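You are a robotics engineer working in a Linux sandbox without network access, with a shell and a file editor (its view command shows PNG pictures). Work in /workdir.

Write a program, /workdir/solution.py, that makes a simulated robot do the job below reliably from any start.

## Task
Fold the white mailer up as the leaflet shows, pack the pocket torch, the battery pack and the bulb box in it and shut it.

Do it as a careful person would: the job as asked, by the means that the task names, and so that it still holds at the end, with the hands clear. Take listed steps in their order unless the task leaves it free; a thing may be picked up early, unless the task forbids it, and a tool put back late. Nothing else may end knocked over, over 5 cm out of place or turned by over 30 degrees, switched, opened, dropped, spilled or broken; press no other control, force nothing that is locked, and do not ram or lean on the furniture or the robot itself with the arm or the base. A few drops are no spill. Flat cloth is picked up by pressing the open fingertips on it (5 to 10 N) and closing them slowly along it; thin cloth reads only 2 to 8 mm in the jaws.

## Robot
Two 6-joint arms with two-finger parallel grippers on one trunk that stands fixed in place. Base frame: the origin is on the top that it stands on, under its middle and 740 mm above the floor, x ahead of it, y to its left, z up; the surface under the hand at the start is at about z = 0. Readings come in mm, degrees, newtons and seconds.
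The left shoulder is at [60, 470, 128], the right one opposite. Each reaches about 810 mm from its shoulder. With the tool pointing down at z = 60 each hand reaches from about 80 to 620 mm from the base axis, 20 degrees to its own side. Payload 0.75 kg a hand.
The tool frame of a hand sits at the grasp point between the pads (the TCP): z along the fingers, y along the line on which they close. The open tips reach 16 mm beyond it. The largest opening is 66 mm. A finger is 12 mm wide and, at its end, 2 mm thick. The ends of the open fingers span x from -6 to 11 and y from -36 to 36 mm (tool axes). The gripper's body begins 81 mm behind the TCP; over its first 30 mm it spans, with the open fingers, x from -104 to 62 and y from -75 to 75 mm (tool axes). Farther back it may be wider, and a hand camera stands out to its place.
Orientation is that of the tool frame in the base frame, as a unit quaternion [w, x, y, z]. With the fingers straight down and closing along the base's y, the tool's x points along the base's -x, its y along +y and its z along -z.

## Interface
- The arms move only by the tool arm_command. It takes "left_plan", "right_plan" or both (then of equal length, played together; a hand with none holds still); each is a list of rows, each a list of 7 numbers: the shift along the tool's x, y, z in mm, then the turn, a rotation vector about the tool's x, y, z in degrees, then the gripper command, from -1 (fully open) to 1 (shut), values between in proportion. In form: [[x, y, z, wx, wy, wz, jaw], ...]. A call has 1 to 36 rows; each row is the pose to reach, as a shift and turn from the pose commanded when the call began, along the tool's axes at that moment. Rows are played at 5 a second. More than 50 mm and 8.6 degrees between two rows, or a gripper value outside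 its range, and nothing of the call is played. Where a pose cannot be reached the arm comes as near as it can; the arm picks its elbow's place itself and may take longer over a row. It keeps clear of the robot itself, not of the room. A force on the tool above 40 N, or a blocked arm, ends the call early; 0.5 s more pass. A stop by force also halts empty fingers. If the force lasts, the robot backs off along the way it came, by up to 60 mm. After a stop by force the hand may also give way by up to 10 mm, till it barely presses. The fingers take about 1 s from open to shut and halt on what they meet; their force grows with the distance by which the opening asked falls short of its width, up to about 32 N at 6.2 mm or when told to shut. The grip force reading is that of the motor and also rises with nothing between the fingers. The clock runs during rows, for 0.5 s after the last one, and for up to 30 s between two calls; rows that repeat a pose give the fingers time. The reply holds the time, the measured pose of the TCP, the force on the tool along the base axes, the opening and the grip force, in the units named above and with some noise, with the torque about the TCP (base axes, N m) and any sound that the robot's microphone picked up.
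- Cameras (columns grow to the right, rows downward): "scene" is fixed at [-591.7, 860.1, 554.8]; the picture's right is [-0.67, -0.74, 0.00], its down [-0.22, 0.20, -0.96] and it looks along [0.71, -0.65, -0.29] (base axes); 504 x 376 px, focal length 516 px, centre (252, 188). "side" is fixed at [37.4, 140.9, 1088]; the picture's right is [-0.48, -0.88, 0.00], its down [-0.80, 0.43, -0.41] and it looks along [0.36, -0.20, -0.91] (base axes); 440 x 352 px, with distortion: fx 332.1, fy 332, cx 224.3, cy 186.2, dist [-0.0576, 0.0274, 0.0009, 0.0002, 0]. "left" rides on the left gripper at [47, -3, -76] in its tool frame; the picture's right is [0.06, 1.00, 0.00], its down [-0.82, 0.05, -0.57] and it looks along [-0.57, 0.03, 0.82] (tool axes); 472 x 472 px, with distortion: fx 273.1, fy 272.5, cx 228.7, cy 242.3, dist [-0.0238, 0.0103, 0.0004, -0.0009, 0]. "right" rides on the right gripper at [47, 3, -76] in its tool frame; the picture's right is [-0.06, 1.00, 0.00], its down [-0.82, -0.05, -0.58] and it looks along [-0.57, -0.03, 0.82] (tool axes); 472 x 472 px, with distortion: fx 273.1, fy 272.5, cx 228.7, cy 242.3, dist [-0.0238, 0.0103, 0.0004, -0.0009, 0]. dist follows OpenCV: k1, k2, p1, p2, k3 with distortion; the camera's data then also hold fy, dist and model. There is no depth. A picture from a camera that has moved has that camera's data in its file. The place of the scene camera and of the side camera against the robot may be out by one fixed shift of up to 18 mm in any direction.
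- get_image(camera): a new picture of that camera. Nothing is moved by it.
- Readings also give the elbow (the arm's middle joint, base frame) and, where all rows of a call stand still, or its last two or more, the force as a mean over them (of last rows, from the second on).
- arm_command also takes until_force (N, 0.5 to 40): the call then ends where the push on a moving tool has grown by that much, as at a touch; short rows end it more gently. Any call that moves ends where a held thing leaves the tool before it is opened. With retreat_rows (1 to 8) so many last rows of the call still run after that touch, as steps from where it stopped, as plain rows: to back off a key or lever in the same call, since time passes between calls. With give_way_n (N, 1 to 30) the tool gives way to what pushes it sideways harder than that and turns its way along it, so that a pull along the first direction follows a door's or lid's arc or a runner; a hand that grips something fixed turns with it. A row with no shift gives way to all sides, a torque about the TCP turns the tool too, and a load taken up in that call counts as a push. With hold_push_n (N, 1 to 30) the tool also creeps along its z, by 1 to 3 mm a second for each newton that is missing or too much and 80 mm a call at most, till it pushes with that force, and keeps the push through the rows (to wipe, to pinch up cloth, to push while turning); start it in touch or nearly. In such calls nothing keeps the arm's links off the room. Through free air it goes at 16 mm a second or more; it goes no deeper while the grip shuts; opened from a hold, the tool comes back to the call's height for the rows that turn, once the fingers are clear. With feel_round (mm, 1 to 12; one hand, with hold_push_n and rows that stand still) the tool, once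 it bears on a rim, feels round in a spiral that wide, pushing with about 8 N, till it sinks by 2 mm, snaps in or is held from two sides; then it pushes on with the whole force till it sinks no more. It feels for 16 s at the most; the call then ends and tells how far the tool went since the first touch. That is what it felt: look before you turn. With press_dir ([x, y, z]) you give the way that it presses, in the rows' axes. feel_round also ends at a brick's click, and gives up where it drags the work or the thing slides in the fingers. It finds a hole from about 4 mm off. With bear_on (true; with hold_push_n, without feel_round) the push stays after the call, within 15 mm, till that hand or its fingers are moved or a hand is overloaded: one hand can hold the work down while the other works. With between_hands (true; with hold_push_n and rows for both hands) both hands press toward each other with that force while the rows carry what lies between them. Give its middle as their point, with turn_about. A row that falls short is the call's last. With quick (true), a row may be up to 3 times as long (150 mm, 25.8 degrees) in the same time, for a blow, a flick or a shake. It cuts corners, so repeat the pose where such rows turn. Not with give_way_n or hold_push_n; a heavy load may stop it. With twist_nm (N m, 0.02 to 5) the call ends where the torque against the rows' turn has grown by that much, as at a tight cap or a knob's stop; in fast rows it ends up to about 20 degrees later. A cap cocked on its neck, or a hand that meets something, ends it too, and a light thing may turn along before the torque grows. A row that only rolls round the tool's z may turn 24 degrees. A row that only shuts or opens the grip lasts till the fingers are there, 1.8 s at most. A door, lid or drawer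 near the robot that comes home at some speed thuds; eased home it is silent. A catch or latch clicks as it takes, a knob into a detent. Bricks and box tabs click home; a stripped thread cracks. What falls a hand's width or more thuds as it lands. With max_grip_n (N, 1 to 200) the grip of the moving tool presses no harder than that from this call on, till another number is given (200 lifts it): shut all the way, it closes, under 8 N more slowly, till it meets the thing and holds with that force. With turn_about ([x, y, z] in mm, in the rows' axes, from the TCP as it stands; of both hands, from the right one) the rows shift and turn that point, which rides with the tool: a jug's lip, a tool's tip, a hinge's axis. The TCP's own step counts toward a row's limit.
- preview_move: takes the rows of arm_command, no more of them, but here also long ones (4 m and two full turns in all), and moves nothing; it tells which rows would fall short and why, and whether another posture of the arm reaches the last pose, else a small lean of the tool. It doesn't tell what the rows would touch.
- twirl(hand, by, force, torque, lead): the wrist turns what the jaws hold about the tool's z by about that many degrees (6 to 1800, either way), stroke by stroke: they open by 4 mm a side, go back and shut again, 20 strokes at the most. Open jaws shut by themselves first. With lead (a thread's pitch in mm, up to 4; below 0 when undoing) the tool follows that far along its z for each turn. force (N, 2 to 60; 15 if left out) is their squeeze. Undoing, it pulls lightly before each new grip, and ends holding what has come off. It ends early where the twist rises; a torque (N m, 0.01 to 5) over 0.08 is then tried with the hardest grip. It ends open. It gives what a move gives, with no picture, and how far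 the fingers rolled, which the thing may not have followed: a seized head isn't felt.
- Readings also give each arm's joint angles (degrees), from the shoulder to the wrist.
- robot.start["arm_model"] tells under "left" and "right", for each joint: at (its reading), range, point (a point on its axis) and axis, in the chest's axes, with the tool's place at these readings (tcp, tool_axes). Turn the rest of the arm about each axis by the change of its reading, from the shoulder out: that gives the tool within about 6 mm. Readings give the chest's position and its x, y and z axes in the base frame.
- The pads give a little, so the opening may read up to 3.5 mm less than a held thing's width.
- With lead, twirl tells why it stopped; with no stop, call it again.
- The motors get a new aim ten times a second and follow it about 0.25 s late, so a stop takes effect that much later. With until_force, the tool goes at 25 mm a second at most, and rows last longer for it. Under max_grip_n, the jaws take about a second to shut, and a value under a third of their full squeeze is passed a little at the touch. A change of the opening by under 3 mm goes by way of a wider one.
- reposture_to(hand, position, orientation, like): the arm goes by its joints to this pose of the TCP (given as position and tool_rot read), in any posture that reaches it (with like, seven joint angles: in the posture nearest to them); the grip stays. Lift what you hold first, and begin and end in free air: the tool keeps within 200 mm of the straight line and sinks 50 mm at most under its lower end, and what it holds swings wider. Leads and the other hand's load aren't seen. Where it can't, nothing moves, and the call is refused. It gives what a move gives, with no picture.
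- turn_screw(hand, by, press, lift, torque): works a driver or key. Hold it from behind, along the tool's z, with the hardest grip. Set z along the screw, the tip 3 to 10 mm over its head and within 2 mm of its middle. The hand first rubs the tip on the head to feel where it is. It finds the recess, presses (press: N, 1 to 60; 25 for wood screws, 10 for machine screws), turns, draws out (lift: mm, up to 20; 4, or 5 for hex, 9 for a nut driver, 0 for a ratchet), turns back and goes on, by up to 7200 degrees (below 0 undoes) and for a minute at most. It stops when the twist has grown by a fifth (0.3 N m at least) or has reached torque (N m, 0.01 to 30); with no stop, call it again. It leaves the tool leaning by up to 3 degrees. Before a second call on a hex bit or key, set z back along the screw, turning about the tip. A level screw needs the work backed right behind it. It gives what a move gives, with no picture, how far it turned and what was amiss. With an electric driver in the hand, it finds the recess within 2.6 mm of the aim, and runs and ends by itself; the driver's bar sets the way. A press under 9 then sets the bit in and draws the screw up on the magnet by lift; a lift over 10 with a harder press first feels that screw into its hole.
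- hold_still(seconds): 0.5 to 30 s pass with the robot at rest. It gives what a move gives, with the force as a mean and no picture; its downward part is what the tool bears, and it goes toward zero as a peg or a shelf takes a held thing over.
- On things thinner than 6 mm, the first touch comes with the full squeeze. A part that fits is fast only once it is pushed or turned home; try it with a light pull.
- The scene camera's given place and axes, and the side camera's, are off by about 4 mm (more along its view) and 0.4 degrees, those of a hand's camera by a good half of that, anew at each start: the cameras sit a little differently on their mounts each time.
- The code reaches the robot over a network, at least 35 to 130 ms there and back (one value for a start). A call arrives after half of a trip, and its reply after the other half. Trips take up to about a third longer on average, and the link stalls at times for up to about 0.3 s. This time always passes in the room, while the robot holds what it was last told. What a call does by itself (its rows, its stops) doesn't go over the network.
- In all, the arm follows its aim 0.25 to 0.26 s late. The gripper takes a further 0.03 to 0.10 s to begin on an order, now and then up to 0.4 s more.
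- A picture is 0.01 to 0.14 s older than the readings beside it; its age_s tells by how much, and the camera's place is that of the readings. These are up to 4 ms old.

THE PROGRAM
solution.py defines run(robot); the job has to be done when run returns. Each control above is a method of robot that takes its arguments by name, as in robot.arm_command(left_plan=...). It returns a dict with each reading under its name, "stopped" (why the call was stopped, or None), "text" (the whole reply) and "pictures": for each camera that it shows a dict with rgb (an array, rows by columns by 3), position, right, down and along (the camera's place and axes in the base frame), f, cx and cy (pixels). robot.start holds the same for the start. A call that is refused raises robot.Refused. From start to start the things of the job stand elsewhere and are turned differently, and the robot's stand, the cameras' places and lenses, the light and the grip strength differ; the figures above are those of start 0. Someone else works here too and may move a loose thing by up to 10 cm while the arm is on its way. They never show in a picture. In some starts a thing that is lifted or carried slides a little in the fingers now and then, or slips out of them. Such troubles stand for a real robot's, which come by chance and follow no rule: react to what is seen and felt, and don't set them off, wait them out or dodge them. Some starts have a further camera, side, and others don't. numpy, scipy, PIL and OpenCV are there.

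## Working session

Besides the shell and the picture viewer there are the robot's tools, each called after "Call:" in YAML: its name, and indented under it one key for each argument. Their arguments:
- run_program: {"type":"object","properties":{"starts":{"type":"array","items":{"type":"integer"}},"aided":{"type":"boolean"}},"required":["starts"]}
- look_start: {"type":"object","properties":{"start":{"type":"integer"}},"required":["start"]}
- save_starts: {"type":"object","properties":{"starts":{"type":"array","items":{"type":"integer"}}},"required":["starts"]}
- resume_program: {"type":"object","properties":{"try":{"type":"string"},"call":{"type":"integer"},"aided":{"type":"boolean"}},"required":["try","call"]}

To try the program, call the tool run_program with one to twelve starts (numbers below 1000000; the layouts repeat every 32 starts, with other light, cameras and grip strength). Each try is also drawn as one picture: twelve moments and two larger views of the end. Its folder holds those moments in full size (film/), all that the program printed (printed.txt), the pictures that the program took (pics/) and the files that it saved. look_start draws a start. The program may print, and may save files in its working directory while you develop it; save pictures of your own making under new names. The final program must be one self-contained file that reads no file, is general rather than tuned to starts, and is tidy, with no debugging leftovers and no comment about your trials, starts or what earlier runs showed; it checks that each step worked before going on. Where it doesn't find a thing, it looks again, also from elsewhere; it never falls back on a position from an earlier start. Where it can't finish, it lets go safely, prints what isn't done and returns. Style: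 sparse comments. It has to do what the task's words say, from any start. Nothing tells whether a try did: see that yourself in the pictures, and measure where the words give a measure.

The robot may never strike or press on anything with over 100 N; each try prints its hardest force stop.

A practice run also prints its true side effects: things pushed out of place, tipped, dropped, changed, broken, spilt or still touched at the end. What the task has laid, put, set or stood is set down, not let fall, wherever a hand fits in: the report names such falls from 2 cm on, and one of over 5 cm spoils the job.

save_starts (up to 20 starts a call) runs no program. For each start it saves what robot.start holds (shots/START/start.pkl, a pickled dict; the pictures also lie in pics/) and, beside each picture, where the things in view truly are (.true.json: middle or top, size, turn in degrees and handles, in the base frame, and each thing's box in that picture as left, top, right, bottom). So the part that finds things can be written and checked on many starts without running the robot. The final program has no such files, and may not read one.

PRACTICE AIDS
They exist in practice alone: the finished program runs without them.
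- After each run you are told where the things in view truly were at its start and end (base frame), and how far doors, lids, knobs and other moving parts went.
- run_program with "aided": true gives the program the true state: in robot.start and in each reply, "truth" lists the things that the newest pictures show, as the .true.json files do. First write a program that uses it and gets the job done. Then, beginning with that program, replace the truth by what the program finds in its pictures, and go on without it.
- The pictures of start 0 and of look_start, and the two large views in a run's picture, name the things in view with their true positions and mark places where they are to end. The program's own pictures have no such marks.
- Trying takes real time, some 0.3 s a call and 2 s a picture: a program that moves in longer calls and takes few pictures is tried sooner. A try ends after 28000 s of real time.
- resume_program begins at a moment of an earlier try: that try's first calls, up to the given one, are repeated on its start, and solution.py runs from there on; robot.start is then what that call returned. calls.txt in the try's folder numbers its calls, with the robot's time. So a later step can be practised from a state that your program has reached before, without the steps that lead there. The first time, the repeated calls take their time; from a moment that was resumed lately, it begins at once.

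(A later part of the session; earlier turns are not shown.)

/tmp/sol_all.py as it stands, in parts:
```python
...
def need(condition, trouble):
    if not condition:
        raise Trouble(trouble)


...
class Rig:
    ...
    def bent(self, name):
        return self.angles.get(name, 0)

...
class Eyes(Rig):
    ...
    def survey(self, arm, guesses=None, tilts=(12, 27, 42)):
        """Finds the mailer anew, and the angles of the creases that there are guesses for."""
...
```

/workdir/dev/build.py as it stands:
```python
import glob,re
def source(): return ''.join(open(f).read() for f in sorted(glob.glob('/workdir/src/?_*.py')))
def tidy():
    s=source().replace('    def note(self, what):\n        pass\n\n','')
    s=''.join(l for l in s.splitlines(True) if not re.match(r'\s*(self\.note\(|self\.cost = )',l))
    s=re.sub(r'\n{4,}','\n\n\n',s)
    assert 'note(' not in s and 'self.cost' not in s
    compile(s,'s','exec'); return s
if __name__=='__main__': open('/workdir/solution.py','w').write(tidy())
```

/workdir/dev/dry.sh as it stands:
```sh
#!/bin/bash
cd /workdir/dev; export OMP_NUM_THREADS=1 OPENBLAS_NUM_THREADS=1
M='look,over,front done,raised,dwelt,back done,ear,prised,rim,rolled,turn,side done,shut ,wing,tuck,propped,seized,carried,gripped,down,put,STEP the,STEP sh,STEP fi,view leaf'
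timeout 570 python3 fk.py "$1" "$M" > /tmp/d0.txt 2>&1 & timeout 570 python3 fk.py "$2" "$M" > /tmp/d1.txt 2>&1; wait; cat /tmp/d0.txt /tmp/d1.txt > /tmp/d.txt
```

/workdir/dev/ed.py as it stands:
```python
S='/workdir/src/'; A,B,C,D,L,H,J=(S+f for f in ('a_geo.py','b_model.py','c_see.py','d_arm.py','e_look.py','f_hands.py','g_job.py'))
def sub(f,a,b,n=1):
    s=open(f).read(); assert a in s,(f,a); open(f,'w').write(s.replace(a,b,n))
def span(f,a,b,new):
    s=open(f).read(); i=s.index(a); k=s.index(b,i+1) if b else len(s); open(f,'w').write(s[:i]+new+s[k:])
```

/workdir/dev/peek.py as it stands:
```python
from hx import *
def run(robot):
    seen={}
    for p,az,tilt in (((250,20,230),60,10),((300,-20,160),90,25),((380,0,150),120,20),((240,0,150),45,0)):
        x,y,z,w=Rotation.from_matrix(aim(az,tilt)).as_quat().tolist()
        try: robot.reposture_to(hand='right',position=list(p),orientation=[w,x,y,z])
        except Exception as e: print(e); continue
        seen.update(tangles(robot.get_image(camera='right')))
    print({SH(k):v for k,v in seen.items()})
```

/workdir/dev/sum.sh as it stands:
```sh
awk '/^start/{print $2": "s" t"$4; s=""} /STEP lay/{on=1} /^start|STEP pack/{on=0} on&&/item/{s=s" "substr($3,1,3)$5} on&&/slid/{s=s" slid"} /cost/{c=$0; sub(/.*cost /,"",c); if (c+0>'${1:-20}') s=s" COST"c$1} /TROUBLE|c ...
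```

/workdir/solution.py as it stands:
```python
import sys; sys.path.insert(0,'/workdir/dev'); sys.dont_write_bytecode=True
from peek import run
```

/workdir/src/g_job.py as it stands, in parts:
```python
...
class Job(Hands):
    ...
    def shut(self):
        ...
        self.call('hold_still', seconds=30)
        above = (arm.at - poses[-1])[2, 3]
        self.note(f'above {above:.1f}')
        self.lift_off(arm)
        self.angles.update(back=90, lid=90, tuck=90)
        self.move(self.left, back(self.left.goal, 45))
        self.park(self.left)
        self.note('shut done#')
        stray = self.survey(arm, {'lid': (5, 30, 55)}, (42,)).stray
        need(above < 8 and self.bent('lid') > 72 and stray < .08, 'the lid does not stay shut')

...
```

Call:
resume_program:
  try: "077_start434"
  call: 669
  aided: true

```text
start 434: the program ran to its end; ended at 1196 s after 8 calls; force stops 0; side effects: none; picture: runs/084_start434/film.png
truly, at the start (base frame, mm): white mailer middle [259.0, -73.0, 2.0], turned 106.0 degrees; pocket torch middle [386.0, 130.0, 9.0], turned -5.0 degrees; white mailer inside top [256.0, -74.0, 3.0], turned 106.0 degrees; battery pack middle [318.0, -478.0, 8.0], turned 93.0 degrees; bulb box middle [514.0, -350.0, 8.0], turned -102.0 degrees; white mailer right front ear middle [309.0, 53.0, 2.0], turned to -0.0 degrees (shut 90.0, open 0.0); white mailer front wall middle [340.0, -50.0, 2.0], turned to 0.0 degrees (shut 90.0, open 0.0); white mailer right outer wall middle [227.0, 42.0, 2.0], turned to -0.0 degrees (shut 90.0, open 0.0); white mailer right wall top middle [217.0, 76.0, 2.0], turned to 0.0 degrees (shut 90.0, open 0.0); white mailer right back ear middle [151.0, 8.0, 2.0], turned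 to 0.0 degrees (shut 90.0, open 0.0); white mailer back wall middle [178.0, -96.0, 2.0], turned to -0.0 degrees (shut 90.0, open 0.0); white mailer right inner wall middle [208.0, 109.0, 2.0], turned to 0.0 degrees (shut 90.0, open 0.0); white mailer left front ear middle [368.0, -155.0, 2.0], turned to -0.0 degrees (shut 90.0, open 0.0); white mailer left outer wall middle [292.0, -189.0, 2.0], turned to -0.0 degrees (shut 90.0, open 0.0); white mailer left back ear middle [209.0, -200.0, 2.0], turned to 0.0 degrees (shut 90.0, open 0.0); white mailer right lid wing middle [72.0, -22.0, 2.0], turned to 0.0 degrees (shut 90.0, open 0.0)
truly, at the end (base frame, mm): white mailer middle [300.0, 49.0, 2.0], turned 92.0 degrees; pocket torch middle [269.0, 68.0, 12.0], turned -91.0 degrees; white mailer inside top [296.0, 49.0, 3.0], turned 92.0 degrees; battery pack middle [312.0, 73.0, 11.0], turned 89.0 degrees; bulb box middle [308.0, 7.0, 11.0], turned 3.0 degrees; white mailer left wall top middle [303.0, -36.0, 65.0], turned to 81.8 degrees (shut 90.0, open 0.0); white mailer lid middle [300.0, 49.0, 66.0], turned to 86.9 degrees (shut 90.0, open 0.0); white mailer back wall middle [248.0, 47.0, 33.0], turned to 91.2 degrees (shut 90.0, open 0.0); white mailer left lid wing middle [303.0, -26.0, 43.0], turned to 95.3 degrees (shut 90.0, open 0.0); white mailer left back ear middle [274.0, -37.0, 31.0], turned to 89.5 degrees (shut 90.0, open 0.0); white mailer left inner wall middle [303.0, -32.0, 35.0], turned to 97.5 degrees (shut 90.0, open 0.0); white mailer left outer wall middle [303.0, -40.0, 33.0], turned to 89.6 degrees (shut 90.0, open 0.0); white mailer left front ear middle [333.0, -35.0, 32.0], turned to 89.5 degrees (shut 90.0, open 0.0); white mailer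 tuck flap middle [350.0, 51.0, 40.0], turned to 92.6 degrees (shut 90.0, open 0.0); white mailer front wall middle [353.0, 51.0, 33.0], turned to 89.1 degrees (shut 90.0, open 0.0); white mailer right wall top middle [297.0, 134.0, 65.0], turned to 80.4 degrees (shut 90.0, open 0.0)
truly, parts that move: white mailer right front ear turns from 90 (shut) to 0 (open) degrees: -0 at the start, -32.6 to 149.1 on the way, 89.5 at the end; white mailer front wall turns from 90 (shut) to 0 (open) degrees: 0 at the start, 0 to 148.1 on the way, 89.1 at the end; white mailer right outer wall turns from 90 (shut) to 0 (open) degrees: -0 at the start, -0.1 to 90.4 on the way, 89.6 at the end; white mailer right wall top turns from 90 (shut) to 0 (open) degrees: 0 at the start, -0.7 to 97.5 on the way, 80.4 at the end; white mailer right back ear turns from 90 (shut) to 0 (open) degrees: 0 at the start, -20.3 to 142.7 on the way, 89.5 at the end; white mailer back wall turns from 90 (shut) to 0 (open) degrees: -0 at the start, -0 to 145.1 on the way, 91.2 at the end; white mailer right inner wall turns from 90 (shut) to 0 (open) degrees: 0 at the start, 0 to 100.5 on the way, 98.9 at the end; white mailer left front ear turns from 90 (shut) to 0 (open) degrees: -0 at the start, -32.6 to 156.9 on the way, 89.5 at the end
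{'lid': 86.9, 'r-': 81.8, 'back': 91.2, 'w-': 95.3, 'r+': 80.4, 'be-': 89.5, 'i-': 97.5, 'o-': 89.6, 'tuck': 92.6, 'w+': 95.5, 'fe-': 89.5, 'front': 89.1}
```

```bash
cd /workdir; cp bak/solution_077.py solution.py; for r in 083 084; do cat runs/${r}*/printed.txt; done
```

```text
{'lid': 87.2, 'r-': 81.4, 'back': 91.2, 'w-': 93.9, 'be-': 89.5, 'i-': 97.9, 'r+': 81.3, 'o-': 89.6, 'w+': 95.8, 'tuck': 92.3, 'fe-': 89.5, 'front': 89.1}
{'lid': 86.9, 'r-': 81.8, 'back': 91.2, 'w-': 95.3, 'r+': 80.4, 'be-': 89.5, 'i-': 97.5, 'o-': 89.6, 'tuck': 92.6, 'w+': 95.5, 'fe-': 89.5, 'front': 89.1}
```

```bash
cd /workdir; sed -n 1,208p src/c_see.py; grep -h -A3 "shut done" runs/07*/dbg.txt runs/06*/dbg.txt| grep look | cut -c1-70
```

```text
# ---------------------------------------------------------------- pictures

FINGER_OUTLINE = np.array([[19.8, 14.8, -29.7], [9, .25, 16.2], [-.7, -.35, 15.3], [-20.1, 6.05, -24.2]])
FACE, OUTLINE, FLUTES = range(3)
TORCH, BATTERY, BULB = 'pocket torch', 'battery pack', 'bulb box'
# size, length of the coloured part, 1 or -1 for a light or dark end, test on red and blue against green
ITEMS = {TORCH: ((87, 18, 18), 67, -1, lambda red, blue: (red > .4) & (blue > -.45)),
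         BATTERY: ((52, 30, 16), 44, 1, lambda red, blue: (blue - red > .3) & (blue > .06)),
         BULB: ((45, 26, 16), 45, 0, lambda red, blue: (blue < -.8) & (np.abs(red) < .45))}


def in_sight(eye, angles):
    """Marks that can be seen from the eye: number of the edge point, kind, offset from it and the way across."""
    P, out = folded(angles, EDGE_PANEL, EDGE_AT), folded(angles, EDGE_PANEL, EDGE_OUT, 0)
    up = folded(angles, EDGE_PANEL, np.tile(EZ, (len(P), 1)), 0)
    ray = (P - eye) / norm(P - eye, axis=1)[:, None]
    across = np.cross(ray, np.cross(up, out))
    across *= (np.sign((across * out).sum(1)) / (norm(across, axis=1) + 1e-9))[:, None]
    facing = -(ray * up).sum(1)
    half = CARD / 2 * np.where(EDGE_CUT, np.abs((across * up).sum(1)), 1)[:, None]
    offsets = np.array([np.sign(facing)[:, None] * up * CARD / 2, across * half, 0 * P])
    past = P + across * (half + 2.6) - eye
    ground = eye - past * (eye[2] / np.minimum(past[:, 2], -1e-3))[:, None]
    open_cut = EDGE_CUT & ~hidden(angles, eye, P + offsets[FACE] + out, EDGE_PANEL)
    kind, i = np.nonzero([open_cut & (np.abs(facing) > .15) & (up[:, 2] * facing > .15),
                          (norm(ground, axis=1) < 420) & ~hidden(angles, eye, ground, -1),
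                          open_cut & ((ray * out).sum(1) < -.45)])
    return i, kind, offsets[kind, i], across[i]


class View:
    """A picture with the camera's pose in the base frame; held gives the spheres of a load in the camera's frame."""

    def __init__(self, cam, C, posture=None, tints=(.03, .4), held=()):
        self.cam, self.C, self.posture = cam, C, posture
        rgb = cam['rgb'].astype(np.float32)
        soft = cv2.GaussianBlur(rgb, (0, 0), 1)
        green = gaussian_filter(np.log((rgb[..., 1] + 8) / (rgb[..., 0] + 8)), .8)
        counts, levels = np.histogram(green[soft[..., 1] > np.maximum(60, soft[..., 2])], np.arange(*tints, .01))
        counts = gaussian_filter(counts.astype(float), 1.5)
        peaks = 1 + np.flatnonzero(counts[1:-1] > np.maximum(np.maximum(counts[2:], counts[:-2]), 1200))
        self.tint = levels[peaks[-1]] + .005 if len(peaks) else np.mean(tints)
        self.green = green - self.tint
        self.table = np.clip(1 + self.green / .15, 0, 1)
        light = np.percentile(np.r_[soft[..., 1][self.table > .7], 130], 70)
        block = np.ones((9, 9), np.uint8)
        dark = ((soft.max(2) < .6 * light) & (self.table < .55)).astype(np.uint8)
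        self.robot = cv2.dilate(cv2.morphologyEx(dark, cv2.MORPH_OPEN, block), block)
        for ball in held:
            cv2.circle(self.robot, project(cam, ball[:3]).astype(int), int(1.15 * cam['f'] * ball[3] / ball[2]), 1, -1)
        self.maps = -gaussian_filter(rgb[..., 0], .7) / 60, self.table * 1.3, np.clip(-self.green - .17, 0, .2) * 11
        self.white = (1 - 2 * self.table) * (self.robot == 0)

    def under(self, image, points):
        """What the image holds where the points are seen, and 0 for those out of sight."""
        P = apply(inv(self.C), points)
        return sample(image, project(self.cam, P), 0, 0) * (P[..., 2] > .55 * norm(P, axis=-1))

    def onto(self, pixels, z):
        cam, eye = self.cam, self.C[:3, 3]
        K = np.array([[cam['f'], 0, cam['cx']], [0, cam.get('fy', cam['f']), cam['cy']], [0, 0, 1]])
        xy = cv2.undistortPoints(pixels.astype(float), K, np.array(cam.get('dist', np.zeros(5))))[:, 0]
        rays = np.c_[xy, np.ones(len(xy))] @ self.C[:3, :3].T
        return eye + rays * (z - eye[2]) / np.minimum(rays[:, 2:], -.05)

    def shadow(self, M, angles, corner, shape, cell):
        """The cells of a grid on the table that the mailer hides."""
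        mask, eye = np.zeros(shape, np.float32), self.C[:3, 3]
        for (_, _, outline), T in zip(PANELS.values(), panel_poses(angles).values()):
            rays = apply(M @ T, np.c_[outline, np.full(len(outline), CARD / 2)]) - eye
            cells = ((eye - rays * eye[2] / np.minimum(rays[:, 2:], -10))[:, :2] - corner) / cell
            cv2.fillPoly(mask, [cells[:, ::-1].round().astype(np.int32)], 1)
        return mask

    def locate(self, angles, near, span, turns):
        """Seeks the mailer's silhouette about a place; gives how well it fits at best, and where."""
        cell, half, best = 5, 320, (-1, near)
        steps = np.arange(-span - half, span + half + 1, cell)
        white = self.under(self.white, grid(near[0, 3] + steps, near[1, 3] + steps)).astype(np.float32)
        for turn in turns:
            M = near @ planar(0, 0, turn)
            mask = self.shadow(M, angles, M[:2, 3] - half, (2 * half // cell + 1,) * 2, cell)
            ring = cv2.dilate(mask, np.ones((11, 11))) - mask
            scores = cv2.matchTemplate(white, mask / max(1, mask.sum()) - ring / max(1, ring.sum()), cv2.TM_CCORR)
            i, k = np.unravel_index(scores.argmax(), scores.shape)
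            best = max(best, (scores[i, k] / 2, planar(i * cell - span, k * cell - span, 0) @ M), key=lambda r: r[0])
        return best

    def find(self, name, floor=0):
        """The places of the patches that have an item's colour and size, each with its misfit."""
        (length, width, height), painted, end, colour = ITEMS[name]
        r, g, b = np.moveaxis(np.log(self.cam['rgb'] + 8.), 2, 0)
        found, eye, z = [], self.C[:3, 3], floor + height / 2
        lettering = np.ones((int(6 * self.cam['f'] / eye[2]) | 1,) * 2)
        mask = cv2.morphologyEx(colour(r - g, b - g).astype(np.uint8), cv2.MORPH_CLOSE, lettering)
        for contour in cv2.findContours(mask, cv2.RETR_EXTERNAL, cv2.CHAIN_APPROX_NONE)[0]:
            hull = cv2.convexHull(contour)
            if cv2.contourArea(contour) < max(30, .75 * cv2.contourArea(hull)):
                continue
            m = cv2.moments(self.onto(hull, z)[:, :2].astype(np.float32))
            centre = np.array([m['m10'] / m['m00'], m['m01'] / m['m00'], z])
            spread, ways = np.linalg.eigh(np.array([[m['mu20'], m['mu11']], [m['mu11'], m['mu02']]]) / m['m00'])
            ray, along = centre - eye, np.r_[ways[:, 1], 0]
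            size = np.sqrt(12 * np.abs(spread)) + norm(ray) / self.cam['f']
            sides = .6 * height * np.abs(ray[:2] @ ways) / -ray[2]
            misfit = norm((size - sides) / (width, painted) - 1)
            ends = self.under(.7 * end * g - self.table, centre + np.outer([1, -1], along) * length / 2)
            along *= 1 if ends[0] >= ends[1] else -1
            if misfit < .3 and -ray[2] > .5 * norm(ray):
                found.append((misfit, pose(axes(EZ, np.cross(EZ, along)), centre + along * (length - painted) / 2)))
        return found

    def edges(self, C, angles, reach):
        """Seeks each mark across its edge; gives point, kind, way across, place found and whether it is clear."""
        i, kind, offset, across = in_sight(C[:3, 3], angles)
        P = folded(angles, EDGE_PANEL[i], EDGE_AT[i])
        base, uv, ahead = (project(self.cam, apply(inv(C), P + d)) for d in (0, offset, offset + across))
        n = (ahead - uv) / (norm(ahead - uv, axis=1)[:, None] + 1e-9)
        ok = (apply(inv(C), P)[:, 2] > 20) & (sample(self.robot, uv, 0, 1) == 0)
        i, kind, base, uv, n = (a[ok] for a in (i, kind, base, uv, n))
        s = np.arange(-reach - 3.5, reach + 3.51, .5)
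        line, beside = uv[:, None] + n[:, None] * s[:, None], n[:, None, ::-1] * [1.5, -1.5]
        profile = np.zeros(line.shape[:2])
        for k, image in enumerate(self.maps):
            profile[kind == k] = np.mean([sample(image, (line + d * beside)[kind == k]) for d in (-1, 0, 1)], 0)

        def at(d):
            return profile[:, 7 + d:len(s) - 7 + d]

        ridge = (at(-2) + at(0) + at(2)) / 3 - (at(-7) + at(7)) / 2
        score = np.choose(kind[:, None], [at(2) - at(-2), (at(2) + at(4) - at(-2) - at(-4)) / 2, ridge])
        score *= sample(self.robot, line, 0, 1)[:, 7:-7] == 0
        s = s[7:-7]
        j = ((np.minimum(score, 1) + .2 * score) * (1 - .5 * (s / reach) ** 2)).argmax(1).clip(1, len(s) - 2)
        a, b, c = (score[np.arange(len(j)), j + k] for k in (-1, 0, 1))
        found = s[j] + .5 * np.clip((a - c) / (2 * (a - 2 * b + c) - 1e-6), -1, 1)
        return i, kind, n, (base * n).sum(1) + found, (b > .37) & (a > 0) & (c > 0)


class Fit:
    """Fits the mailer's place, the free creases (name: spread in degrees) and small camera errors to a view."""

    def __init__(self, view, M, angles, free=(), slide=(8, 8, 3), camera=(.8, .25), reaches=(16, 10, 6, 4, 3)):
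        self.view, free = view, dict(free)
        spread = np.r_[slide, list(free.values()), np.repeat(camera, 3)]
        x = np.zeros(len(spread))

        def state(x):
            v = x * spread
            place = M @ planar(*v[:3])
            bent = {**angles, **{name: angles.get(name, 0) + d for name, d in zip(free, v[3:])}}
            return place, bent, nudge(inv(place) @ view.C, v[-6:])

        def errors(x):
            _, bent, C = state(x)
            return (project(view.cam, apply(inv(C), folded(bent, EDGE_PANEL[i], EDGE_AT[i]))) * n).sum(1) - target

        for reach in reaches:
            _, bent, C = state(x)
            i, kind, n, target, clear = view.edges(C, bent, reach)
            for _ in range(3):
                r = errors(x)
                J = np.stack([(errors(x + 1e-3 * e) - r) * 1e3 for e in np.eye(len(x))], 1)
                weight = clear / (1 + (4 * r / reach) ** 2) * (2 / reach) ** 2 * np.where(kind == FACE, 1, .5)
                A = J.T @ (J * weight[:, None]) + np.eye(len(x))
                x = x - np.linalg.solve(A, J.T @ (weight * r) + x)
        self.M, self.angles, self.camera = state(x)
        self.covariance = np.linalg.inv(A) * np.outer(spread, spread)
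        matched, sure = clear & (np.abs(errors(x)) < 1.6), kind == OUTLINE
        self.matched, self.share = matched.sum(), (matched & sure).sum() / max(1, sure.sum())
        P = apply(inv(self.camera), folded(self.angles, GRID_PANEL[:FACES], GRID_AT[:FACES]))
        under = view.under(view.white, apply(view.C, P))
        self.bare = (under < -.4).sum() / max(40, (under != 0).sum())
        uv = project(view.cam, apply(inv(self.camera), folded(self.angles, EDGE_PANEL[i], EDGE_AT[i])))
        self.stray = (sample(view.white, (uv + 9 * n)[sure], 0, 0) > .3).sum() / max(1, sure.sum())
        self.score = (self.matched - ((kind != FACE) & ~matched).sum() / 3) * (1 - 2 * self.bare)
        self.good = self.matched > 30 and self.share > .45 and self.bare < .12
        self.wrong = self.bare > .2 or (self.share < .25 and self.matched < 30 < sure.sum())


def camera_shift(views, mount):
    """How far a hand's camera sits from its given place, from the outlines of the open fingers."""
    points, ways = [], []
    for side in (-1, 1):
        f = (FINGER_OUTLINE + [0, 33, 0]) * [1, side, 1]
        for k, parts in enumerate((np.linspace(.3, .93, 8), (.3, .5, .7), np.linspace(.07, .9, 8))):
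            points += [f[k] + (f[k + 1] - f[k]) * t for t in parts]
            ways += [unit(f[k + 1] - f[k]) * side] * len(parts)
    points, shift = np.array(points), np.zeros(3)
    image = gaussian_filter(np.max([w.cam['rgb'][..., 1] for w in views], 0).astype(np.float32), .7)

    def pixels(P):
        return project(views[0].cam, apply(inv(mount), P))

    for reach in (22, 14, 8, 4, 3):
        uv = pixels(points - shift)
        t = pixels(points + ways - shift) - uv
        n = t[:, ::-1] * [-1, 1] / norm(t, axis=1)[:, None]
        s = np.arange(-reach - 1, reach + 1.01, .25)
        profile = sample(image, uv[:, None] + n[:, None] * s[:, None])
        step = (profile[:, 8:] - profile[:, :-8]) * np.sign(np.median(profile[:, -1] - profile[:, 0]))
        step *= np.minimum(profile[:, 8:], profile[:, :-8]) < 110
        target, clear = (uv * n).sum(1) + s[4:-4][step.argmax(1)], step.max(1) > 20
        shift = least_squares(lambda d: np.r_[((pixels(points - d) * n).sum(1) - target) * clear, d / 2.5],
                              shift, loss='cauchy', f_scale=reach / 5).x
    return shift


694 look 157 0.59 0.00 0.02 lid~93: M(3,2,1)
680 look 185 0.79 0.00 0.00 lid~85: M(1,2,0)
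693 look 209 0.76 0.00 0.01 lid~85: M(1,6,1)
714 look 195 0.76 0.00 0.00 lid~85: M(1,-3,1)
681 look 183 0.79 0.00 0.03 lid~85: M(1,2,0)
748 look 166 0.73 0.00 0.00 lid~85: M(3,11,0)
728 look 186 0.78 0.00 0.00 lid~85: M(1,-2,1)
684 look 195 0.71 0.00 0.10 lid~85: M(-3,-9,-1)
722 look 190 0.71 0.01 0.10 lid~75: M(-2,-8,-1)
755 look 188 0.72 0.01 0.03 lid~75: M(-2,-9,-1)
680 look 196 0.74 0.00 0.00 lid~85: M(0,2,2)
753 look 176 0.74 0.00 0.00 lid~84: M(3,0,2)
677 look 230 0.81 0.00 0.00 lid~88: M(1,0,0)
724 look 220 0.78 0.00 0.00 lid~85: M(2,4,0)
731 look 187 0.78 0.00 0.00 lid~85: M(0,0,0)
708 look 183 0.77 0.00 0.00 lid~85: M(-3,-6,-1)
688 look 209 0.73 0.00 0.01 lid~84: M(0,3,0)
696 look 200 0.74 0.00 0.02 lid~85: M(-5,4,0)
659 look 247 0.86 0.00 0.00 lid~87: M(0,-6,0)
703 look 193 0.83 0.00 0.00 lid~88: M(1,7,0)
797 look 226 0.77 0.00 0.01 lid~84: M(1,8,1)
```

```bash
cd /workdir/dev; python3 - <<'E'
from ed import *
sub(J,"""        stray = self.survey(arm, {'lid': (5, 30, 55)}, (42,)).stray
        need(above < 8 and self.bent('lid') > 72 and stray < .08, 'the lid does not stay shut')""","""        tucked_in = any(self.survey(arm, {'lid': (5, 30, 55)}, (tilt,)).stray < .08 for tilt in (42, 20))
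        need(above < 8 and self.bent('lid') > 72 and tucked_in, 'the lid does not stay shut')""")
E
./dry.sh '[5,21,9]' '[2,14,27]'; sh sum.sh; tail -2 /tmp/d0.txt; grep ROUTE /tmp/d.txt | cut -c1-150
```

```text
5:  bul(198,-427) bul(270,-485) slid slid slid slid slid COST27:274 COST29:319 COST25:375 COST24:408 t973
21:  poc(296,142) poc(405,205) bat(424,-351) bat(480,-410) bul(308,-428) bul(270,-500) slid slid slid slid slid slid COST27:315 COST29:360 COST27:416 COST23:449 t1027
9:     close 15 left -4 STEP finding the things poc(318,93) poc(525,205) bat(334,-423)  46 TROUBLE the right hand has no way to work at [164. 231.  20.]: r(168,-96,49) e(0,0,0) F(0,0,2) t66
2:  bat(231,-447) bat(270,-500) slid slid COST27:217 COST29:262 COST26:318 COST27:350 t899
14:  poc(318,127) poc(390,205) bat(215,-424) bat(270,-485) slid slid slid slid slid COST27:293 COST29:337 COST27:393 COST25:425 t1002
27:  poc(382,63) poc(465,145) slid slid slid slid COST27:253 COST29:297 COST26:353 COST24:386 t943
 46 TROUBLE the right hand has no way to work at [164. 231.  20.]: r(168,-96,49) e(0,0,0) F(0,0,2)
start 9 time 66 calls 46 cpu 1
```

```bash
cd /workdir/dev; grep -B3 -A3 "close 15" /tmp/d.txt | cut -c1-150; cp ../src/d_arm.py /tmp/d_new.py; cp ../bak/src_077/d_arm.py ../src/d_arm.py; SHORT=1 OMP_NUM_THREADS=1 python3 fk.py '[9]' look | cut -c1-170 | head -12; cp /tmp/d_new.py ../src/d_arm.py;  SHORT=1 OMP_NUM_THREADS=1 python3 fk.py '[9]' look | cut -c1-170 | head
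```

```text
637 above 0.0: r(0,-45,57) e(0,0,0) F(0,0,0)
The mailer is folded, packed and shut.
start 21 time 1027 calls 651 cpu 26
   close 15 left -4 STEP finding the things
 22 item pocket torch: (318,93)
 22 item battery pack: (334,-423)
 22 item bulb box: (426,-396)
  0 STEP finding the things: clock 0
 13 ROUTE left short (0,20) (86,41,50,-3,64,146) (86,42,38,-2,75,145) (89,35,66,-2,65,79)
   close 15 left -4 STEP finding the things
 22 view leaflet [[560, -360], [500, -285], [480, -210], [465, -135], [450, -60], [560, 15], [580, 90]]:
 22 item pocket torch: (318,93)
 22 item battery pack: (334,-423)
 22 item bulb box: (426,-396)
 22 STEP laying the blank ready: r(167,-75,297) e(0,0,0) F(0,0,2) clock 36
 25 work grip 0 0 cost 3:
 27 item pocket torch: (318,93)
 30 gripped 17: l(107,417,4) e(0,0,0) F(0,0,0)
 34 down 17: l(304,547,4) e(0,0,0) F(0,0,0) 
  0 STEP finding the things: clock 0
   close 15 left -4 STEP finding the things
 22 view leaflet [[560, -360], [500, -285], [480, -210], [465, -135], [450, -60], [560, 15], [580, 90]]:
 22 item pocket torch: (318,93)
 22 item battery pack: (334,-423)
 22 item bulb box: (426,-396)
 22 STEP laying the blank ready: r(167,-75,297) e(0,0,0) F(0,0,2) clock 36
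 25 work grip 0 0 cost 3:
 27 item pocket torch: (318,93)
 30 gripped 17: l(107,417,4) e(0,0,0) F(0,0,0)
```

```bash
cd /workdir; python3 dev/build.py; wc -l solution.py; awk 'length>120' solution.py | wc -l; python3 -m pyflakes solution.py 2>&1 | head; cp solution.py bak/solution_085.py; cp -r src bak/src_085
```

```text
1697 solution.py
0
python3.13: No module named pyflakes
```

Call:
run_program:
  starts: [513,515,516,517,518,520,521,522,523,524,525,526]
  aided: false

```text
start 513: the program ran to its end; ended at 1131 s after 665 calls; force stops 0; side effects: none; picture: runs/085_start513/film.png
truly, at the start (base frame, mm): white mailer middle [307.0, -158.0, 2.0], turned 167.0 degrees; pocket torch middle [307.0, 119.0, 9.0], turned 59.0 degrees; white mailer inside top [306.0, -162.0, 3.0], turned 167.0 degrees; battery pack middle [308.0, -503.0, 8.0], turned 27.0 degrees; bulb box middle [391.0, -470.0, 8.0], turned 40.0 degrees; white mailer front wall middle [326.0, -76.0, 2.0], turned to 0.0 degrees (shut 90.0, open 0.0); white mailer right front ear middle [221.0, -52.0, 2.0], turned to -0.0 degrees (shut 90.0, open 0.0); white mailer right outer wall middle [190.0, -130.0, 2.0], turned to -0.0 degrees (shut 90.0, open 0.0); white mailer left front ear middle [431.0, -102.0, 2.0], turned to -0.0 degrees (shut 90.0, open 0.0); white mailer right wall top middle [156.0, -122.0, 2.0], turned to 0.0 degrees (shut 90.0, open 0.0); white mailer right inner wall middle [123.0, -114.0, 2.0], turned to 0.0 degrees (shut 90.0, open 0.0); white mailer lid middle [268.0, -320.0, 2.0], turned to -0.0 degrees (shut 90.0, open 0.0); white mailer left outer wall middle [424.0, -185.0, 2.0], turned to -0.0 degrees (shut 90.0, open 0.0); white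 mailer tuck flap middle [250.0, -396.0, 2.0], turned to -0.0 degrees (shut 90.0, open 0.0); white mailer left lid wing middle [366.0, -343.0, 2.0], turned to 0.0 degrees (shut 90.0, open 0.0); white mailer right back ear middle [183.0, -213.0, 2.0], turned to 0.0 degrees (shut 90.0, open 0.0)
truly, at the end (base frame, mm): white mailer middle [314.0, 43.0, 2.0], turned 89.0 degrees; pocket torch middle [286.0, 53.0, 12.0], turned 89.0 degrees; white mailer inside top [310.0, 43.0, 3.0], turned 89.0 degrees; battery pack middle [329.0, 66.0, 11.0], turned -90.0 degrees; bulb box middle [323.0, 1.0, 11.0], turned 179.0 degrees; reflector cup middle [328.0, 360.0, 12.0], turned -90.0 degrees; reflector cup middle [328.0, 435.0, 12.0], turned -90.0 degrees; lens disc middle [408.0, 360.0, 9.0], turned -90.0 degrees; lens disc middle [408.0, 435.0, 9.0], turned -90.0 degrees; lamp module middle [258.0, 360.0, 8.0], turned -90.0 degrees; reflector cup middle [328.0, 285.0, 12.0], turned -90.0 degrees; lens disc middle [408.0, 285.0, 9.0], turned -90.0 degrees; lamp module middle [258.0, 285.0, 8.0], turned -90.0 degrees; alloy thumb nut middle [483.0, 380.0, 9.0], turned 90.0 degrees; driver block middle [503.0, 440.0, 13.0], turned -90.0 degrees; switch cap middle [488.0, 285.0, 8.0], turned -90.0 degrees
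truly, parts that move: white mailer front wall turns from 90 (shut) to 0 (open) degrees: 0 at the start, 0 to 148.8 on the way, 89.1 at the end; white mailer right front ear turns from 90 (shut) to 0 (open) degrees: -0 at the start, -35.6 to 148.6 on the way, 89.5 at the end; white mailer right outer wall turns from 90 (shut) to 0 (open) degrees: -0 at the start, -0.1 to 90.4 on the way, 89.6 at the end; white mailer left front ear turns from 90 (shut) to 0 (open) degrees: -0 at the start, -35.6 to 156.2 on the way, 89.5 at the end; white mailer right wall top turns from 90 (shut) to 0 (open) degrees: 0 at the start, -0.8 to 96.5 on the way, 80.5 at the end; white mailer right inner wall turns from 90 (shut) to 0 (open) degrees: 0 at the start, 0 to 110.8 on the way, 98.8 at the end; white mailer lid turns from 90 (shut) to 0 (open) degrees: -0 at the start, -11.8 to 91.4 on the way, 88.3 at the end; white mailer left outer wall turns from 90 (shut) to 0 (open) degrees: -0 at the start, -0.2 to 90.4 on the way, 89.6 at the end
The mailer is folded, packed and shut.

start 515: the program ran to its end; ended at 1208 s after 722 calls; force stops 1, the hardest at 40 N; side effects: none; picture: runs/085_start515/film.png
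truly, at the start (base frame, mm): white mailer middle [207.0, -201.0, 2.0], turned -90.0 degrees; pocket torch middle [383.0, 174.0, 9.0], turned 20.0 degrees; white mailer inside top [211.0, -201.0, 3.0], turned -90.0 degrees; battery pack middle [245.0, -477.0, 8.0], turned 49.0 degrees; bulb box middle [545.0, -406.0, 8.0], turned 41.0 degrees; lens disc middle [408.0, 435.0, 9.0], turned -90.0 degrees; reflector cup middle [328.0, 435.0, 12.0], turned -90.0 degrees; driver block middle [503.0, 440.0, 13.0], turned -90.0 degrees; lens disc middle [408.0, 360.0, 9.0], turned -90.0 degrees; alloy thumb nut middle [483.0, 380.0, 9.0], turned 90.0 degrees; reflector cup middle [328.0, 360.0, 12.0], turned -90.0 degrees; lamp module middle [258.0, 435.0, 8.0], turned -90.0 degrees; lamp module middle [258.0, 360.0, 8.0], turned -90.0 degrees; lens disc middle [408.0, 285.0, 9.0], turned -90.0 degrees; alloy thumb nut middle [533.0, 335.0, 9.0], turned 90.0 degrees; reflector cup middle [328.0, 285.0, 12.0], turned -90.0 degrees
truly, at the end (base frame, mm): white mailer middle [329.0, 35.0, 2.0], turned 88.0 degrees; pocket torch middle [297.0, 50.0, 12.0], turned 88.0 degrees; white mailer inside top [325.0, 36.0, 3.0], turned 88.0 degrees; battery pack middle [347.0, 60.0, 11.0], turned 84.0 degrees; bulb box middle [339.0, -6.0, 11.0], turned 179.0 degrees; reflector cup middle [328.0, 360.0, 12.0], turned -90.0 degrees; lens disc middle [408.0, 360.0, 9.0], turned -90.0 degrees; reflector cup middle [328.0, 435.0, 12.0], turned -90.0 degrees; lens disc middle [408.0, 435.0, 9.0], turned -90.0 degrees; reflector cup middle [328.0, 285.0, 12.0], turned -90.0 degrees; lamp module middle [258.0, 360.0, 8.0], turned -90.0 degrees; lens disc middle [408.0, 285.0, 9.0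], turned -90.0 degrees; lamp module middle [258.0, 435.0, 8.0], turned -90.0 degrees; alloy thumb nut middle [483.0, 380.0, 9.0], turned 90.0 degrees; lamp module middle [258.0, 285.0, 8.0], turned -90.0 degrees; driver block middle [503.0, 440.0, 13.0], turned -90.0 degrees
truly, parts that move: white mailer back wall turns from 90 (shut) to 0 (open) degrees: -0 at the start, -0.1 to 145.2 on the way, 91.2 at the end; white mailer right back ear turns from 90 (shut) to 0 (open) degrees: 0 at the start, -20.4 to 139.7 on the way, 89.5 at the end; white mailer right outer wall turns from 90 (shut) to 0 (open) degrees: -0 at the start, -0.4 to 90.4 on the way, 89.6 at the end; white mailer right wall top turns from 90 (shut) to 0 (open) degrees: 0 at the start, -0.6 to 97.7 on the way, 81 at the end; white mailer lid turns from 90 (shut) to 0 (open) degrees: -0 at the start, -7.7 to 91.4 on the way, 85.4 at the end; white mailer front wall turns from 90 (shut) to 0 (open) degrees: 0 at the start, 0 to 149.8 on the way, 89.1 at the end; white mailer right lid wing turns from 90 (shut) to 0 (open) degrees: 0 at the start, 0 to 165 on the way, 95.7 at the end; white mailer left back ear turns from 90 (shut) to 0 (open) degrees: 0 at the start, -20.4 to 150.1 on the way, 89.5 at the end
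At laying the blank ready: stopped in row 33 (right hand): the force on the tool passed its limit at 40 N (the readings are from after the stop); the commanded pose is now the measured one
At the left wall: row 1 steps farther than a row can; nothing moved
The mailer is folded, packed and shut.

start 516: the program ran to its end; ended at 1198 s after 694 calls; force stops 0; side effects: none; picture: runs/085_start516/film.png
truly, at the start (base frame, mm): white mailer middle [267.0, -99.0, 2.0], turned 158.0 degrees; pocket torch middle [303.0, 98.0, 9.0], turned -64.0 degrees; white mailer inside top [266.0, -102.0, 3.0], turned 158.0 degrees; battery pack middle [488.0, -372.0, 8.0], turned 115.0 degrees; bulb box middle [314.0, -453.0, 8.0], turned -19.0 degrees; lens disc middle [408.0, 435.0, 9.0], turned -90.0 degrees; reflector cup middle [328.0, 435.0, 12.0], turned -90.0 degrees; driver block middle [503.0, 440.0, 13.0], turned -90.0 degrees; lens disc middle [408.0, 360.0, 9.0], turned -90.0 degrees; alloy thumb nut middle [483.0, 380.0, 9.0], turned 90.0 degrees; reflector cup middle [328.0, 360.0, 12.0], turned -90.0 degrees; lamp module middle [258.0, 435.0, 8.0], turned -90.0 degrees; white mailer left lid wing middle [298.0, -291.0, 2.0], turned to 0.0 degrees (shut 90.0, open 0.0); white mailer tuck flap middle [176.0, -326.0, 2.0], turned to -0.0 degrees (shut 90.0, open 0.0); lamp module middle [258.0, 360.0, 8.0], turned -90.0 degrees; lens disc middle [408.0, 285.0, 9.0], turned -90.0 degrees
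truly, at the end (base frame, mm): white mailer middle [322.0, 50.0, 2.0], turned 90.0 degrees; pocket torch middle [294.0, 65.0, 12.0], turned -89.0 degrees; white mailer inside top [318.0, 50.0, 3.0], turned 90.0 degrees; battery pack middle [340.0, 77.0, 11.0], turned -89.0 degrees; bulb box middle [336.0, 10.0, 11.0], turned 0.0 degrees; reflector cup middle [328.0, 360.0, 12.0], turned -90.0 degrees; reflector cup middle [328.0, 435.0, 12.0], turned -90.0 degrees; lens disc middle [408.0, 360.0, 9.0], turned -90.0 degrees; lens disc middle [408.0, 435.0, 9.0], turned -90.0 degrees; lamp module middle [258.0, 360.0, 8.0], turned -90.0 degrees; lamp module middle [258.0, 435.0, 8.0], turned -90.0 degrees; reflector cup middle [328.0, 285.0, 12.0], turned -90.0 degrees; lens disc middle [408.0, 285.0, 9.0], turned -90.0 degrees; lamp module middle [258.0, 285.0, 8.0], turned -90.0 degrees; alloy thumb nut middle [483.0, 380.0, 9.0], turned 90.0 degrees; driver block middle [503.0, 440.0, 13.0], turned -90.0 degrees
truly, parts that move: white mailer left lid wing turns from 90 (shut) to 0 (open) degrees: 0 at the start, -0.1 to 165.1 on the way, 95.8 at the end; white mailer tuck flap turns from 90 (shut) to 0 (open) degrees: -0 at the start, -0 to 127.4 on the way, 88.2 at the end; white mailer back wall turns from 90 (shut) to 0 (open) degrees: -0 at the start, -0.1 to 144.5 on the way, 91.2 at the end; white mailer lid turns from 90 (shut) to 0 (open) degrees: -0 at the start, -5.2 to 91.4 on the way, 91.4 at the end; white mailer left back ear turns from 90 (shut) to 0 (open) degrees: 0 at the start, -18.7 to 151.4 on the way, 89.5 at the end; white mailer right lid wing turns from 90 (shut) to 0 (open) degrees: 0 at the start, 0 to 166.4 on the way, 95.7 at the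 end; white mailer right back ear turns from 90 (shut) to 0 (open) degrees: 0 at the start, -18.7 to 141.1 on the way, 89.5 at the end; white mailer right outer wall turns from 90 (shut) to 0 (open) degrees: -0 at the start, -0.1 to 90.4 on the way, 89.6 at the end
The mailer is folded, packed and shut.

start 517: the program ran to its end; ended at 1224 s after 704 calls; force stops 0; side effects: none; picture: runs/085_start517/film.png
truly, at the start (base frame, mm): white mailer middle [331.0, -125.0, 2.0], turned 117.0 degrees; pocket torch middle [503.0, 155.0, 9.0], turned 72.0 degrees; white mailer inside top [327.0, -127.0, 3.0], turned 117.0 degrees; battery pack middle [312.0, -394.0, 8.0], turned 18.0 degrees; bulb box middle [198.0, -427.0, 8.0], turned 177.0 degrees; lens disc middle [408.0, 435.0, 9.0], turned -90.0 degrees; reflector cup middle [328.0, 435.0, 12.0], turned -90.0 degrees; driver block middle [503.0, 440.0, 13.0], turned -90.0 degrees; lens disc middle [408.0, 360.0, 9.0], turned -90.0 degrees; alloy thumb nut middle [483.0, 380.0, 9.0], turned 90.0 degrees; reflector cup middle [328.0, 360.0, 12.0], turned -90.0 degrees; white mailer left lid wing middle [228.0, -290.0, 2.0], turned to 0.0 degrees (shut 90.0, open 0.0); lamp module middle [258.0, 435.0, 8.0], turned -90.0 degrees; white mailer left back ear middle [307.0, -259.0, 2.0], turned to 0.0 degrees (shut 90.0, open 0.0); lamp module middle [258.0, 360.0, 8.0], turned -90.0 degrees; lens disc middle [408.0, 285.0, 9.0], turned -90.0 degrees
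truly, at the end (base frame, mm): white mailer middle [289.0, 51.0, 2.0], turned 85.0 degrees; pocket torch middle [258.0, 68.0, 12.0], turned 91.0 degrees; white mailer inside top [285.0, 52.0, 3.0], turned 85.0 degrees; battery pack middle [308.0, 75.0, 11.0], turned 85.0 degrees; bulb box middle [298.0, 10.0, 11.0], turned 174.0 degrees; reflector cup middle [328.0, 360.0, 12.0], turned -90.0 degrees; reflector cup middle [328.0, 435.0, 12.0], turned -90.0 degrees; lens disc middle [408.0, 360.0, 9.0], turned -90.0 degrees; lens disc middle [408.0, 435.0, 9.0], turned -90.0 degrees; lamp module middle [258.0, 360.0, 8.0], turned -90.0 degrees; reflector cup middle [328.0, 285.0, 12.0], turned -90.0 degrees; lamp module middle [258.0, 435.0, 8.0], turned -90.0 degrees; lens disc middle [408.0, 285.0, 9.0], turned -90.0 degrees; lamp module middle [258.0, 285.0, 8.0], turned -90.0 degrees; alloy thumb nut middle [483.0, 380.0, 9.0], turned 90.0 degrees; driver block middle [503.0, 440.0, 13.0], turned -90.0 degrees
truly, parts that move: white mailer left lid wing turns from 90 (shut) to 0 (open) degrees: 0 at the start, 0 to 163 on the way, 93.4 at the end; white mailer left back ear turns from 90 (shut) to 0 (open) degrees: 0 at the start, -20.1 to 149.4 on the way, 89.5 at the end; white mailer back wall turns from 90 (shut) to 0 (open) degrees: -0 at the start, -0.1 to 145 on the way, 91.2 at the end; white mailer lid turns from 90 (shut) to 0 (open) degrees: -0 at the start, -12.5 to 91.4 on the way, 91.4 at the end; white mailer tuck flap turns from 90 (shut) to 0 (open) degrees: -0 at the start, -0 to 125.7 on the way, 88.2 at the end; white mailer left outer wall turns from 90 (shut) to 0 (open) degrees: -0 at the start, -0.1 to 90.4 on the way, 89.6 at the end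; white mailer right lid wing turns from 90 (shut) to 0 (open) degrees: 0 at the start, 0 to 167.2 on the way, 95.8 at the end; white mailer right back ear turns from 90 (shut) to 0 (open) degrees: 0 at the start, -20.1 to 145.7 on the way, 89.5 at the end
At the right ears: an ear does not stay in
The mailer is folded, packed and shut.

start 518: the program ran to its end; ended at 1180 s after 675 calls; force stops 0; side effects: none; picture: runs/085_start518/film.png
truly, at the start (base frame, mm): white mailer middle [283.0, -142.0, 2.0], turned -79.0 degrees; pocket torch middle [173.0, 201.0, 9.0], turned -17.0 degrees; white mailer inside top [287.0, -141.0, 3.0], turned -79.0 degrees; battery pack middle [424.0, -415.0, 8.0], turned 139.0 degrees; bulb box middle [294.0, -469.0, 8.0], turned 157.0 degrees; lens disc middle [408.0, 435.0, 9.0], turned -90.0 degrees; reflector cup middle [328.0, 435.0, 12.0], turned -90.0 degrees; driver block middle [503.0, 440.0, 13.0], turned -90.0 degrees; lens disc middle [408.0, 360.0, 9.0], turned -90.0 degrees; white mailer right inner wall middle [319.0, -328.0, 2.0], turned to 0.0 degrees (shut 90.0, open 0.0); alloy thumb nut middle [483.0, 380.0, 9.0], turned 90.0 degrees; reflector cup middle [328.0, 360.0, 12.0], turned -90.0 degrees; white mailer right wall top middle [312.0, -294.0, 2.0], turned to 0.0 degrees (shut 90.0, open 0.0); lamp module middle [258.0, 435.0, 8.0], turned -90.0 degrees; white mailer right outer wall middle [306.0, -260.0, 2.0], turned to -0.0 degrees (shut 90.0, open 0.0); white mailer right front ear middle [222.0, -264.0, 2.0], turned to -0.0 degrees (shut 90.0, open 0.0)
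truly, at the end (base frame, mm): white mailer middle [304.0, 49.0, 2.0], turned 90.0 degrees; pocket torch middle [280.0, 62.0, 12.0], turned 91.0 degrees; white mailer inside top [300.0, 49.0, 3.0], turned 90.0 degrees; battery pack middle [320.0, 74.0, 11.0], turned 90.0 degrees; bulb box middle [318.0, 9.0, 11.0], turned -179.0 degrees; reflector cup middle [328.0, 360.0, 12.0], turned -90.0 degrees; reflector cup middle [328.0, 435.0, 12.0], turned -90.0 degrees; lens disc middle [408.0, 360.0, 9.0], turned -90.0 degrees; lens disc middle [408.0, 435.0, 9.0], turned -90.0 degrees; lamp module middle [258.0, 360.0, 8.0], turned -90.0 degrees; reflector cup middle [328.0, 285.0, 12.0], turned -90.0 degrees; lamp module middle [258.0, 435.0, 8.0], turned -90.0 degrees; lens disc middle [408.0, 285.0, 9.0], turned -90.0 degrees; lamp module middle [258.0, 285.0, 8.0], turned -90.0 degrees; alloy thumb nut middle [483.0, 380.0, 9.0], turned 90.0 degrees; driver block middle [503.0, 440.0, 13.0], turned -90.0 degrees
truly, parts that move: white mailer right inner wall turns from 90 (shut) to 0 (open) degrees: 0 at the start, 0 to 111.3 on the way, 98.5 at the end; white mailer right wall top turns from 90 (shut) to 0 (open) degrees: 0 at the start, -0.7 to 97.1 on the way, 80.7 at the end; white mailer right outer wall turns from 90 (shut) to 0 (open) degrees: -0 at the start, -0.1 to 90.4 on the way, 89.6 at the end; white mailer right front ear turns from 90 (shut) to 0 (open) degrees: -0 at the start, -27.1 to 151.5 on the way, 89.5 at the end; white mailer back wall turns from 90 (shut) to 0 (open) degrees: -0 at the start, -0.1 to 145.3 on the way, 91.2 at the end; white mailer right back ear turns from 90 (shut) to 0 (open) degrees: 0 at the start, -20.8 to 144.4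 on the way, 89.5 at the end; white mailer front wall turns from 90 (shut) to 0 (open) degrees: 0 at the start, 0 to 146.1 on the way, 88.8 at the end; white mailer left outer wall turns from 90 (shut) to 0 (open) degrees: -0 at the start, -0.1 to 90.4 on the way, 89.6 at the end
At the right ears: an ear does not stay in
The mailer is folded, packed and shut.

start 520: the program ran to its end; ended at 1099 s after 636 calls; force stops 0; side effects: none; picture: runs/085_start520/film.png
truly, at the start (base frame, mm): white mailer middle [242.0, -116.0, 2.0], turned 39.0 degrees; pocket torch middle [437.0, 149.0, 9.0], turned 155.0 degrees; white mailer inside top [240.0, -113.0, 3.0], turned 39.0 degrees; battery pack middle [192.0, -331.0, 8.0], turned -56.0 degrees; bulb box middle [438.0, -428.0, 8.0], turned -8.0 degrees; lens disc middle [408.0, 435.0, 9.0], turned -90.0 degrees; reflector cup middle [328.0, 435.0, 12.0], turned -90.0 degrees; driver block middle [503.0, 440.0, 13.0], turned -90.0 degrees; lens disc middle [408.0, 360.0, 9.0], turned -90.0 degrees; alloy thumb nut middle [483.0, 380.0, 9.0], turned 90.0 degrees; reflector cup middle [328.0, 360.0, 12.0], turned -90.0 degrees; lamp module middle [258.0, 435.0, 8.0], turned -90.0 degrees; lamp module middle [258.0, 360.0, 8.0], turned -90.0 degrees; lens disc middle [408.0, 285.0, 9.0], turned -90.0 degrees; white mailer left front ear middle [209.0, -248.0, 2.0], turned to -0.0 degrees (shut 90.0, open 0.0); alloy thumb nut middle [533.0, 335.0, 9.0], turned 90.0 degrees
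truly, at the end (base frame, mm): white mailer middle [323.0, 52.0, 2.0], turned 90.0 degrees; pocket torch middle [295.0, 65.0, 12.0], turned 90.0 degrees; white mailer inside top [319.0, 52.0, 3.0], turned 90.0 degrees; battery pack middle [341.0, 73.0, 11.0], turned -86.0 degrees; bulb box middle [334.0, 11.0, 11.0], turned 1.0 degrees; reflector cup middle [328.0, 360.0, 12.0], turned -90.0 degrees; reflector cup middle [328.0, 435.0, 12.0], turned -90.0 degrees; lens disc middle [408.0, 360.0, 9.0], turned -90.0 degrees; lens disc middle [408.0, 435.0, 9.0], turned -90.0 degrees; lamp module middle [258.0, 360.0, 8.0], turned -90.0 degrees; reflector cup middle [328.0, 285.0, 12.0], turned -90.0 degrees; lamp module middle [258.0, 435.0, 8.0], turned -90.0 degrees; lens disc middle [408.0, 285.0, 9.0], turned -90.0 degrees; alloy thumb nut middle [483.0, 380.0, 9.0], turned 90.0 degrees; lamp module middle [258.0, 285.0, 8.0], turned -90.0 degrees; driver block middle [503.0, 440.0, 13.0], turned -90.0 degrees
truly, parts that move: white mailer left front ear turns from 90 (shut) to 0 (open) degrees: -0 at the start, -17.9 to 157 on the way, 89.5 at the end; white mailer left outer wall turns from 90 (shut) to 0 (open) degrees: -0 at the start, -0.1 to 90.4 on the way, 89.6 at the end; white mailer left back ear turns from 90 (shut) to 0 (open) degrees: 0 at the start, -20.6 to 149.3 on the way, 89.5 at the end; white mailer back wall turns from 90 (shut) to 0 (open) degrees: -0 at the start, -0 to 145.2 on the way, 91.2 at the end; white mailer left wall top turns from 90 (shut) to 0 (open) degrees: 0 at the start, -0.4 to 97.9 on the way, 81.3 at the end; white mailer left inner wall turns from 90 (shut) to 0 (open) degrees: 0 at the start, 0 to 111.1 on the way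, 98 at the end; white mailer left lid wing turns from 90 (shut) to 0 (open) degrees: 0 at the start, 0 to 164.2 on the way, 95.5 at the end; white mailer front wall turns from 90 (shut) to 0 (open) degrees: 0 at the start, 0 to 142.8 on the way, 89.1 at the end
The mailer is folded, packed and shut.

start 521: the program ran to its end; ended at 1128 s after 647 calls; force stops 0; side effects: none; picture: runs/085_start521/film.png
truly, at the start (base frame, mm): white mailer middle [175.0, -313.0, 2.0], turned -5.0 degrees; pocket torch middle [318.0, 93.0, 9.0], turned -18.0 degrees; white mailer inside top [175.0, -309.0, 3.0], turned -5.0 degrees; battery pack middle [334.0, -423.0, 8.0], turned -133.0 degrees; bulb box middle [426.0, -396.0, 8.0], turned 92.0 degrees; driver block middle [453.0, 440.0, 13.0], turned -90.0 degrees; lens disc middle [358.0, 435.0, 9.0], turned -90.0 degrees; alloy thumb nut middle [433.0, 380.0, 9.0], turned 90.0 degrees; lens disc middle [358.0, 360.0, 9.0], turned -90.0 degrees; reflector cup middle [278.0, 435.0, 12.0], turned -90.0 degrees; alloy thumb nut middle [483.0, 335.0, 9.0], turned 90.0 degrees; reflector cup middle [278.0, 360.0, 12.0], turned -90.0 degrees; lens disc middle [358.0, 285.0, 9.0], turned -90.0 degrees; switch cap middle [438.0, 285.0, 8.0], turned -90.0 degrees; lamp module middle [208.0, 435.0, 8.0], turned -90.0 degrees; lamp module middle [208.0, 360.0, 8.0], turned -90.0 degrees
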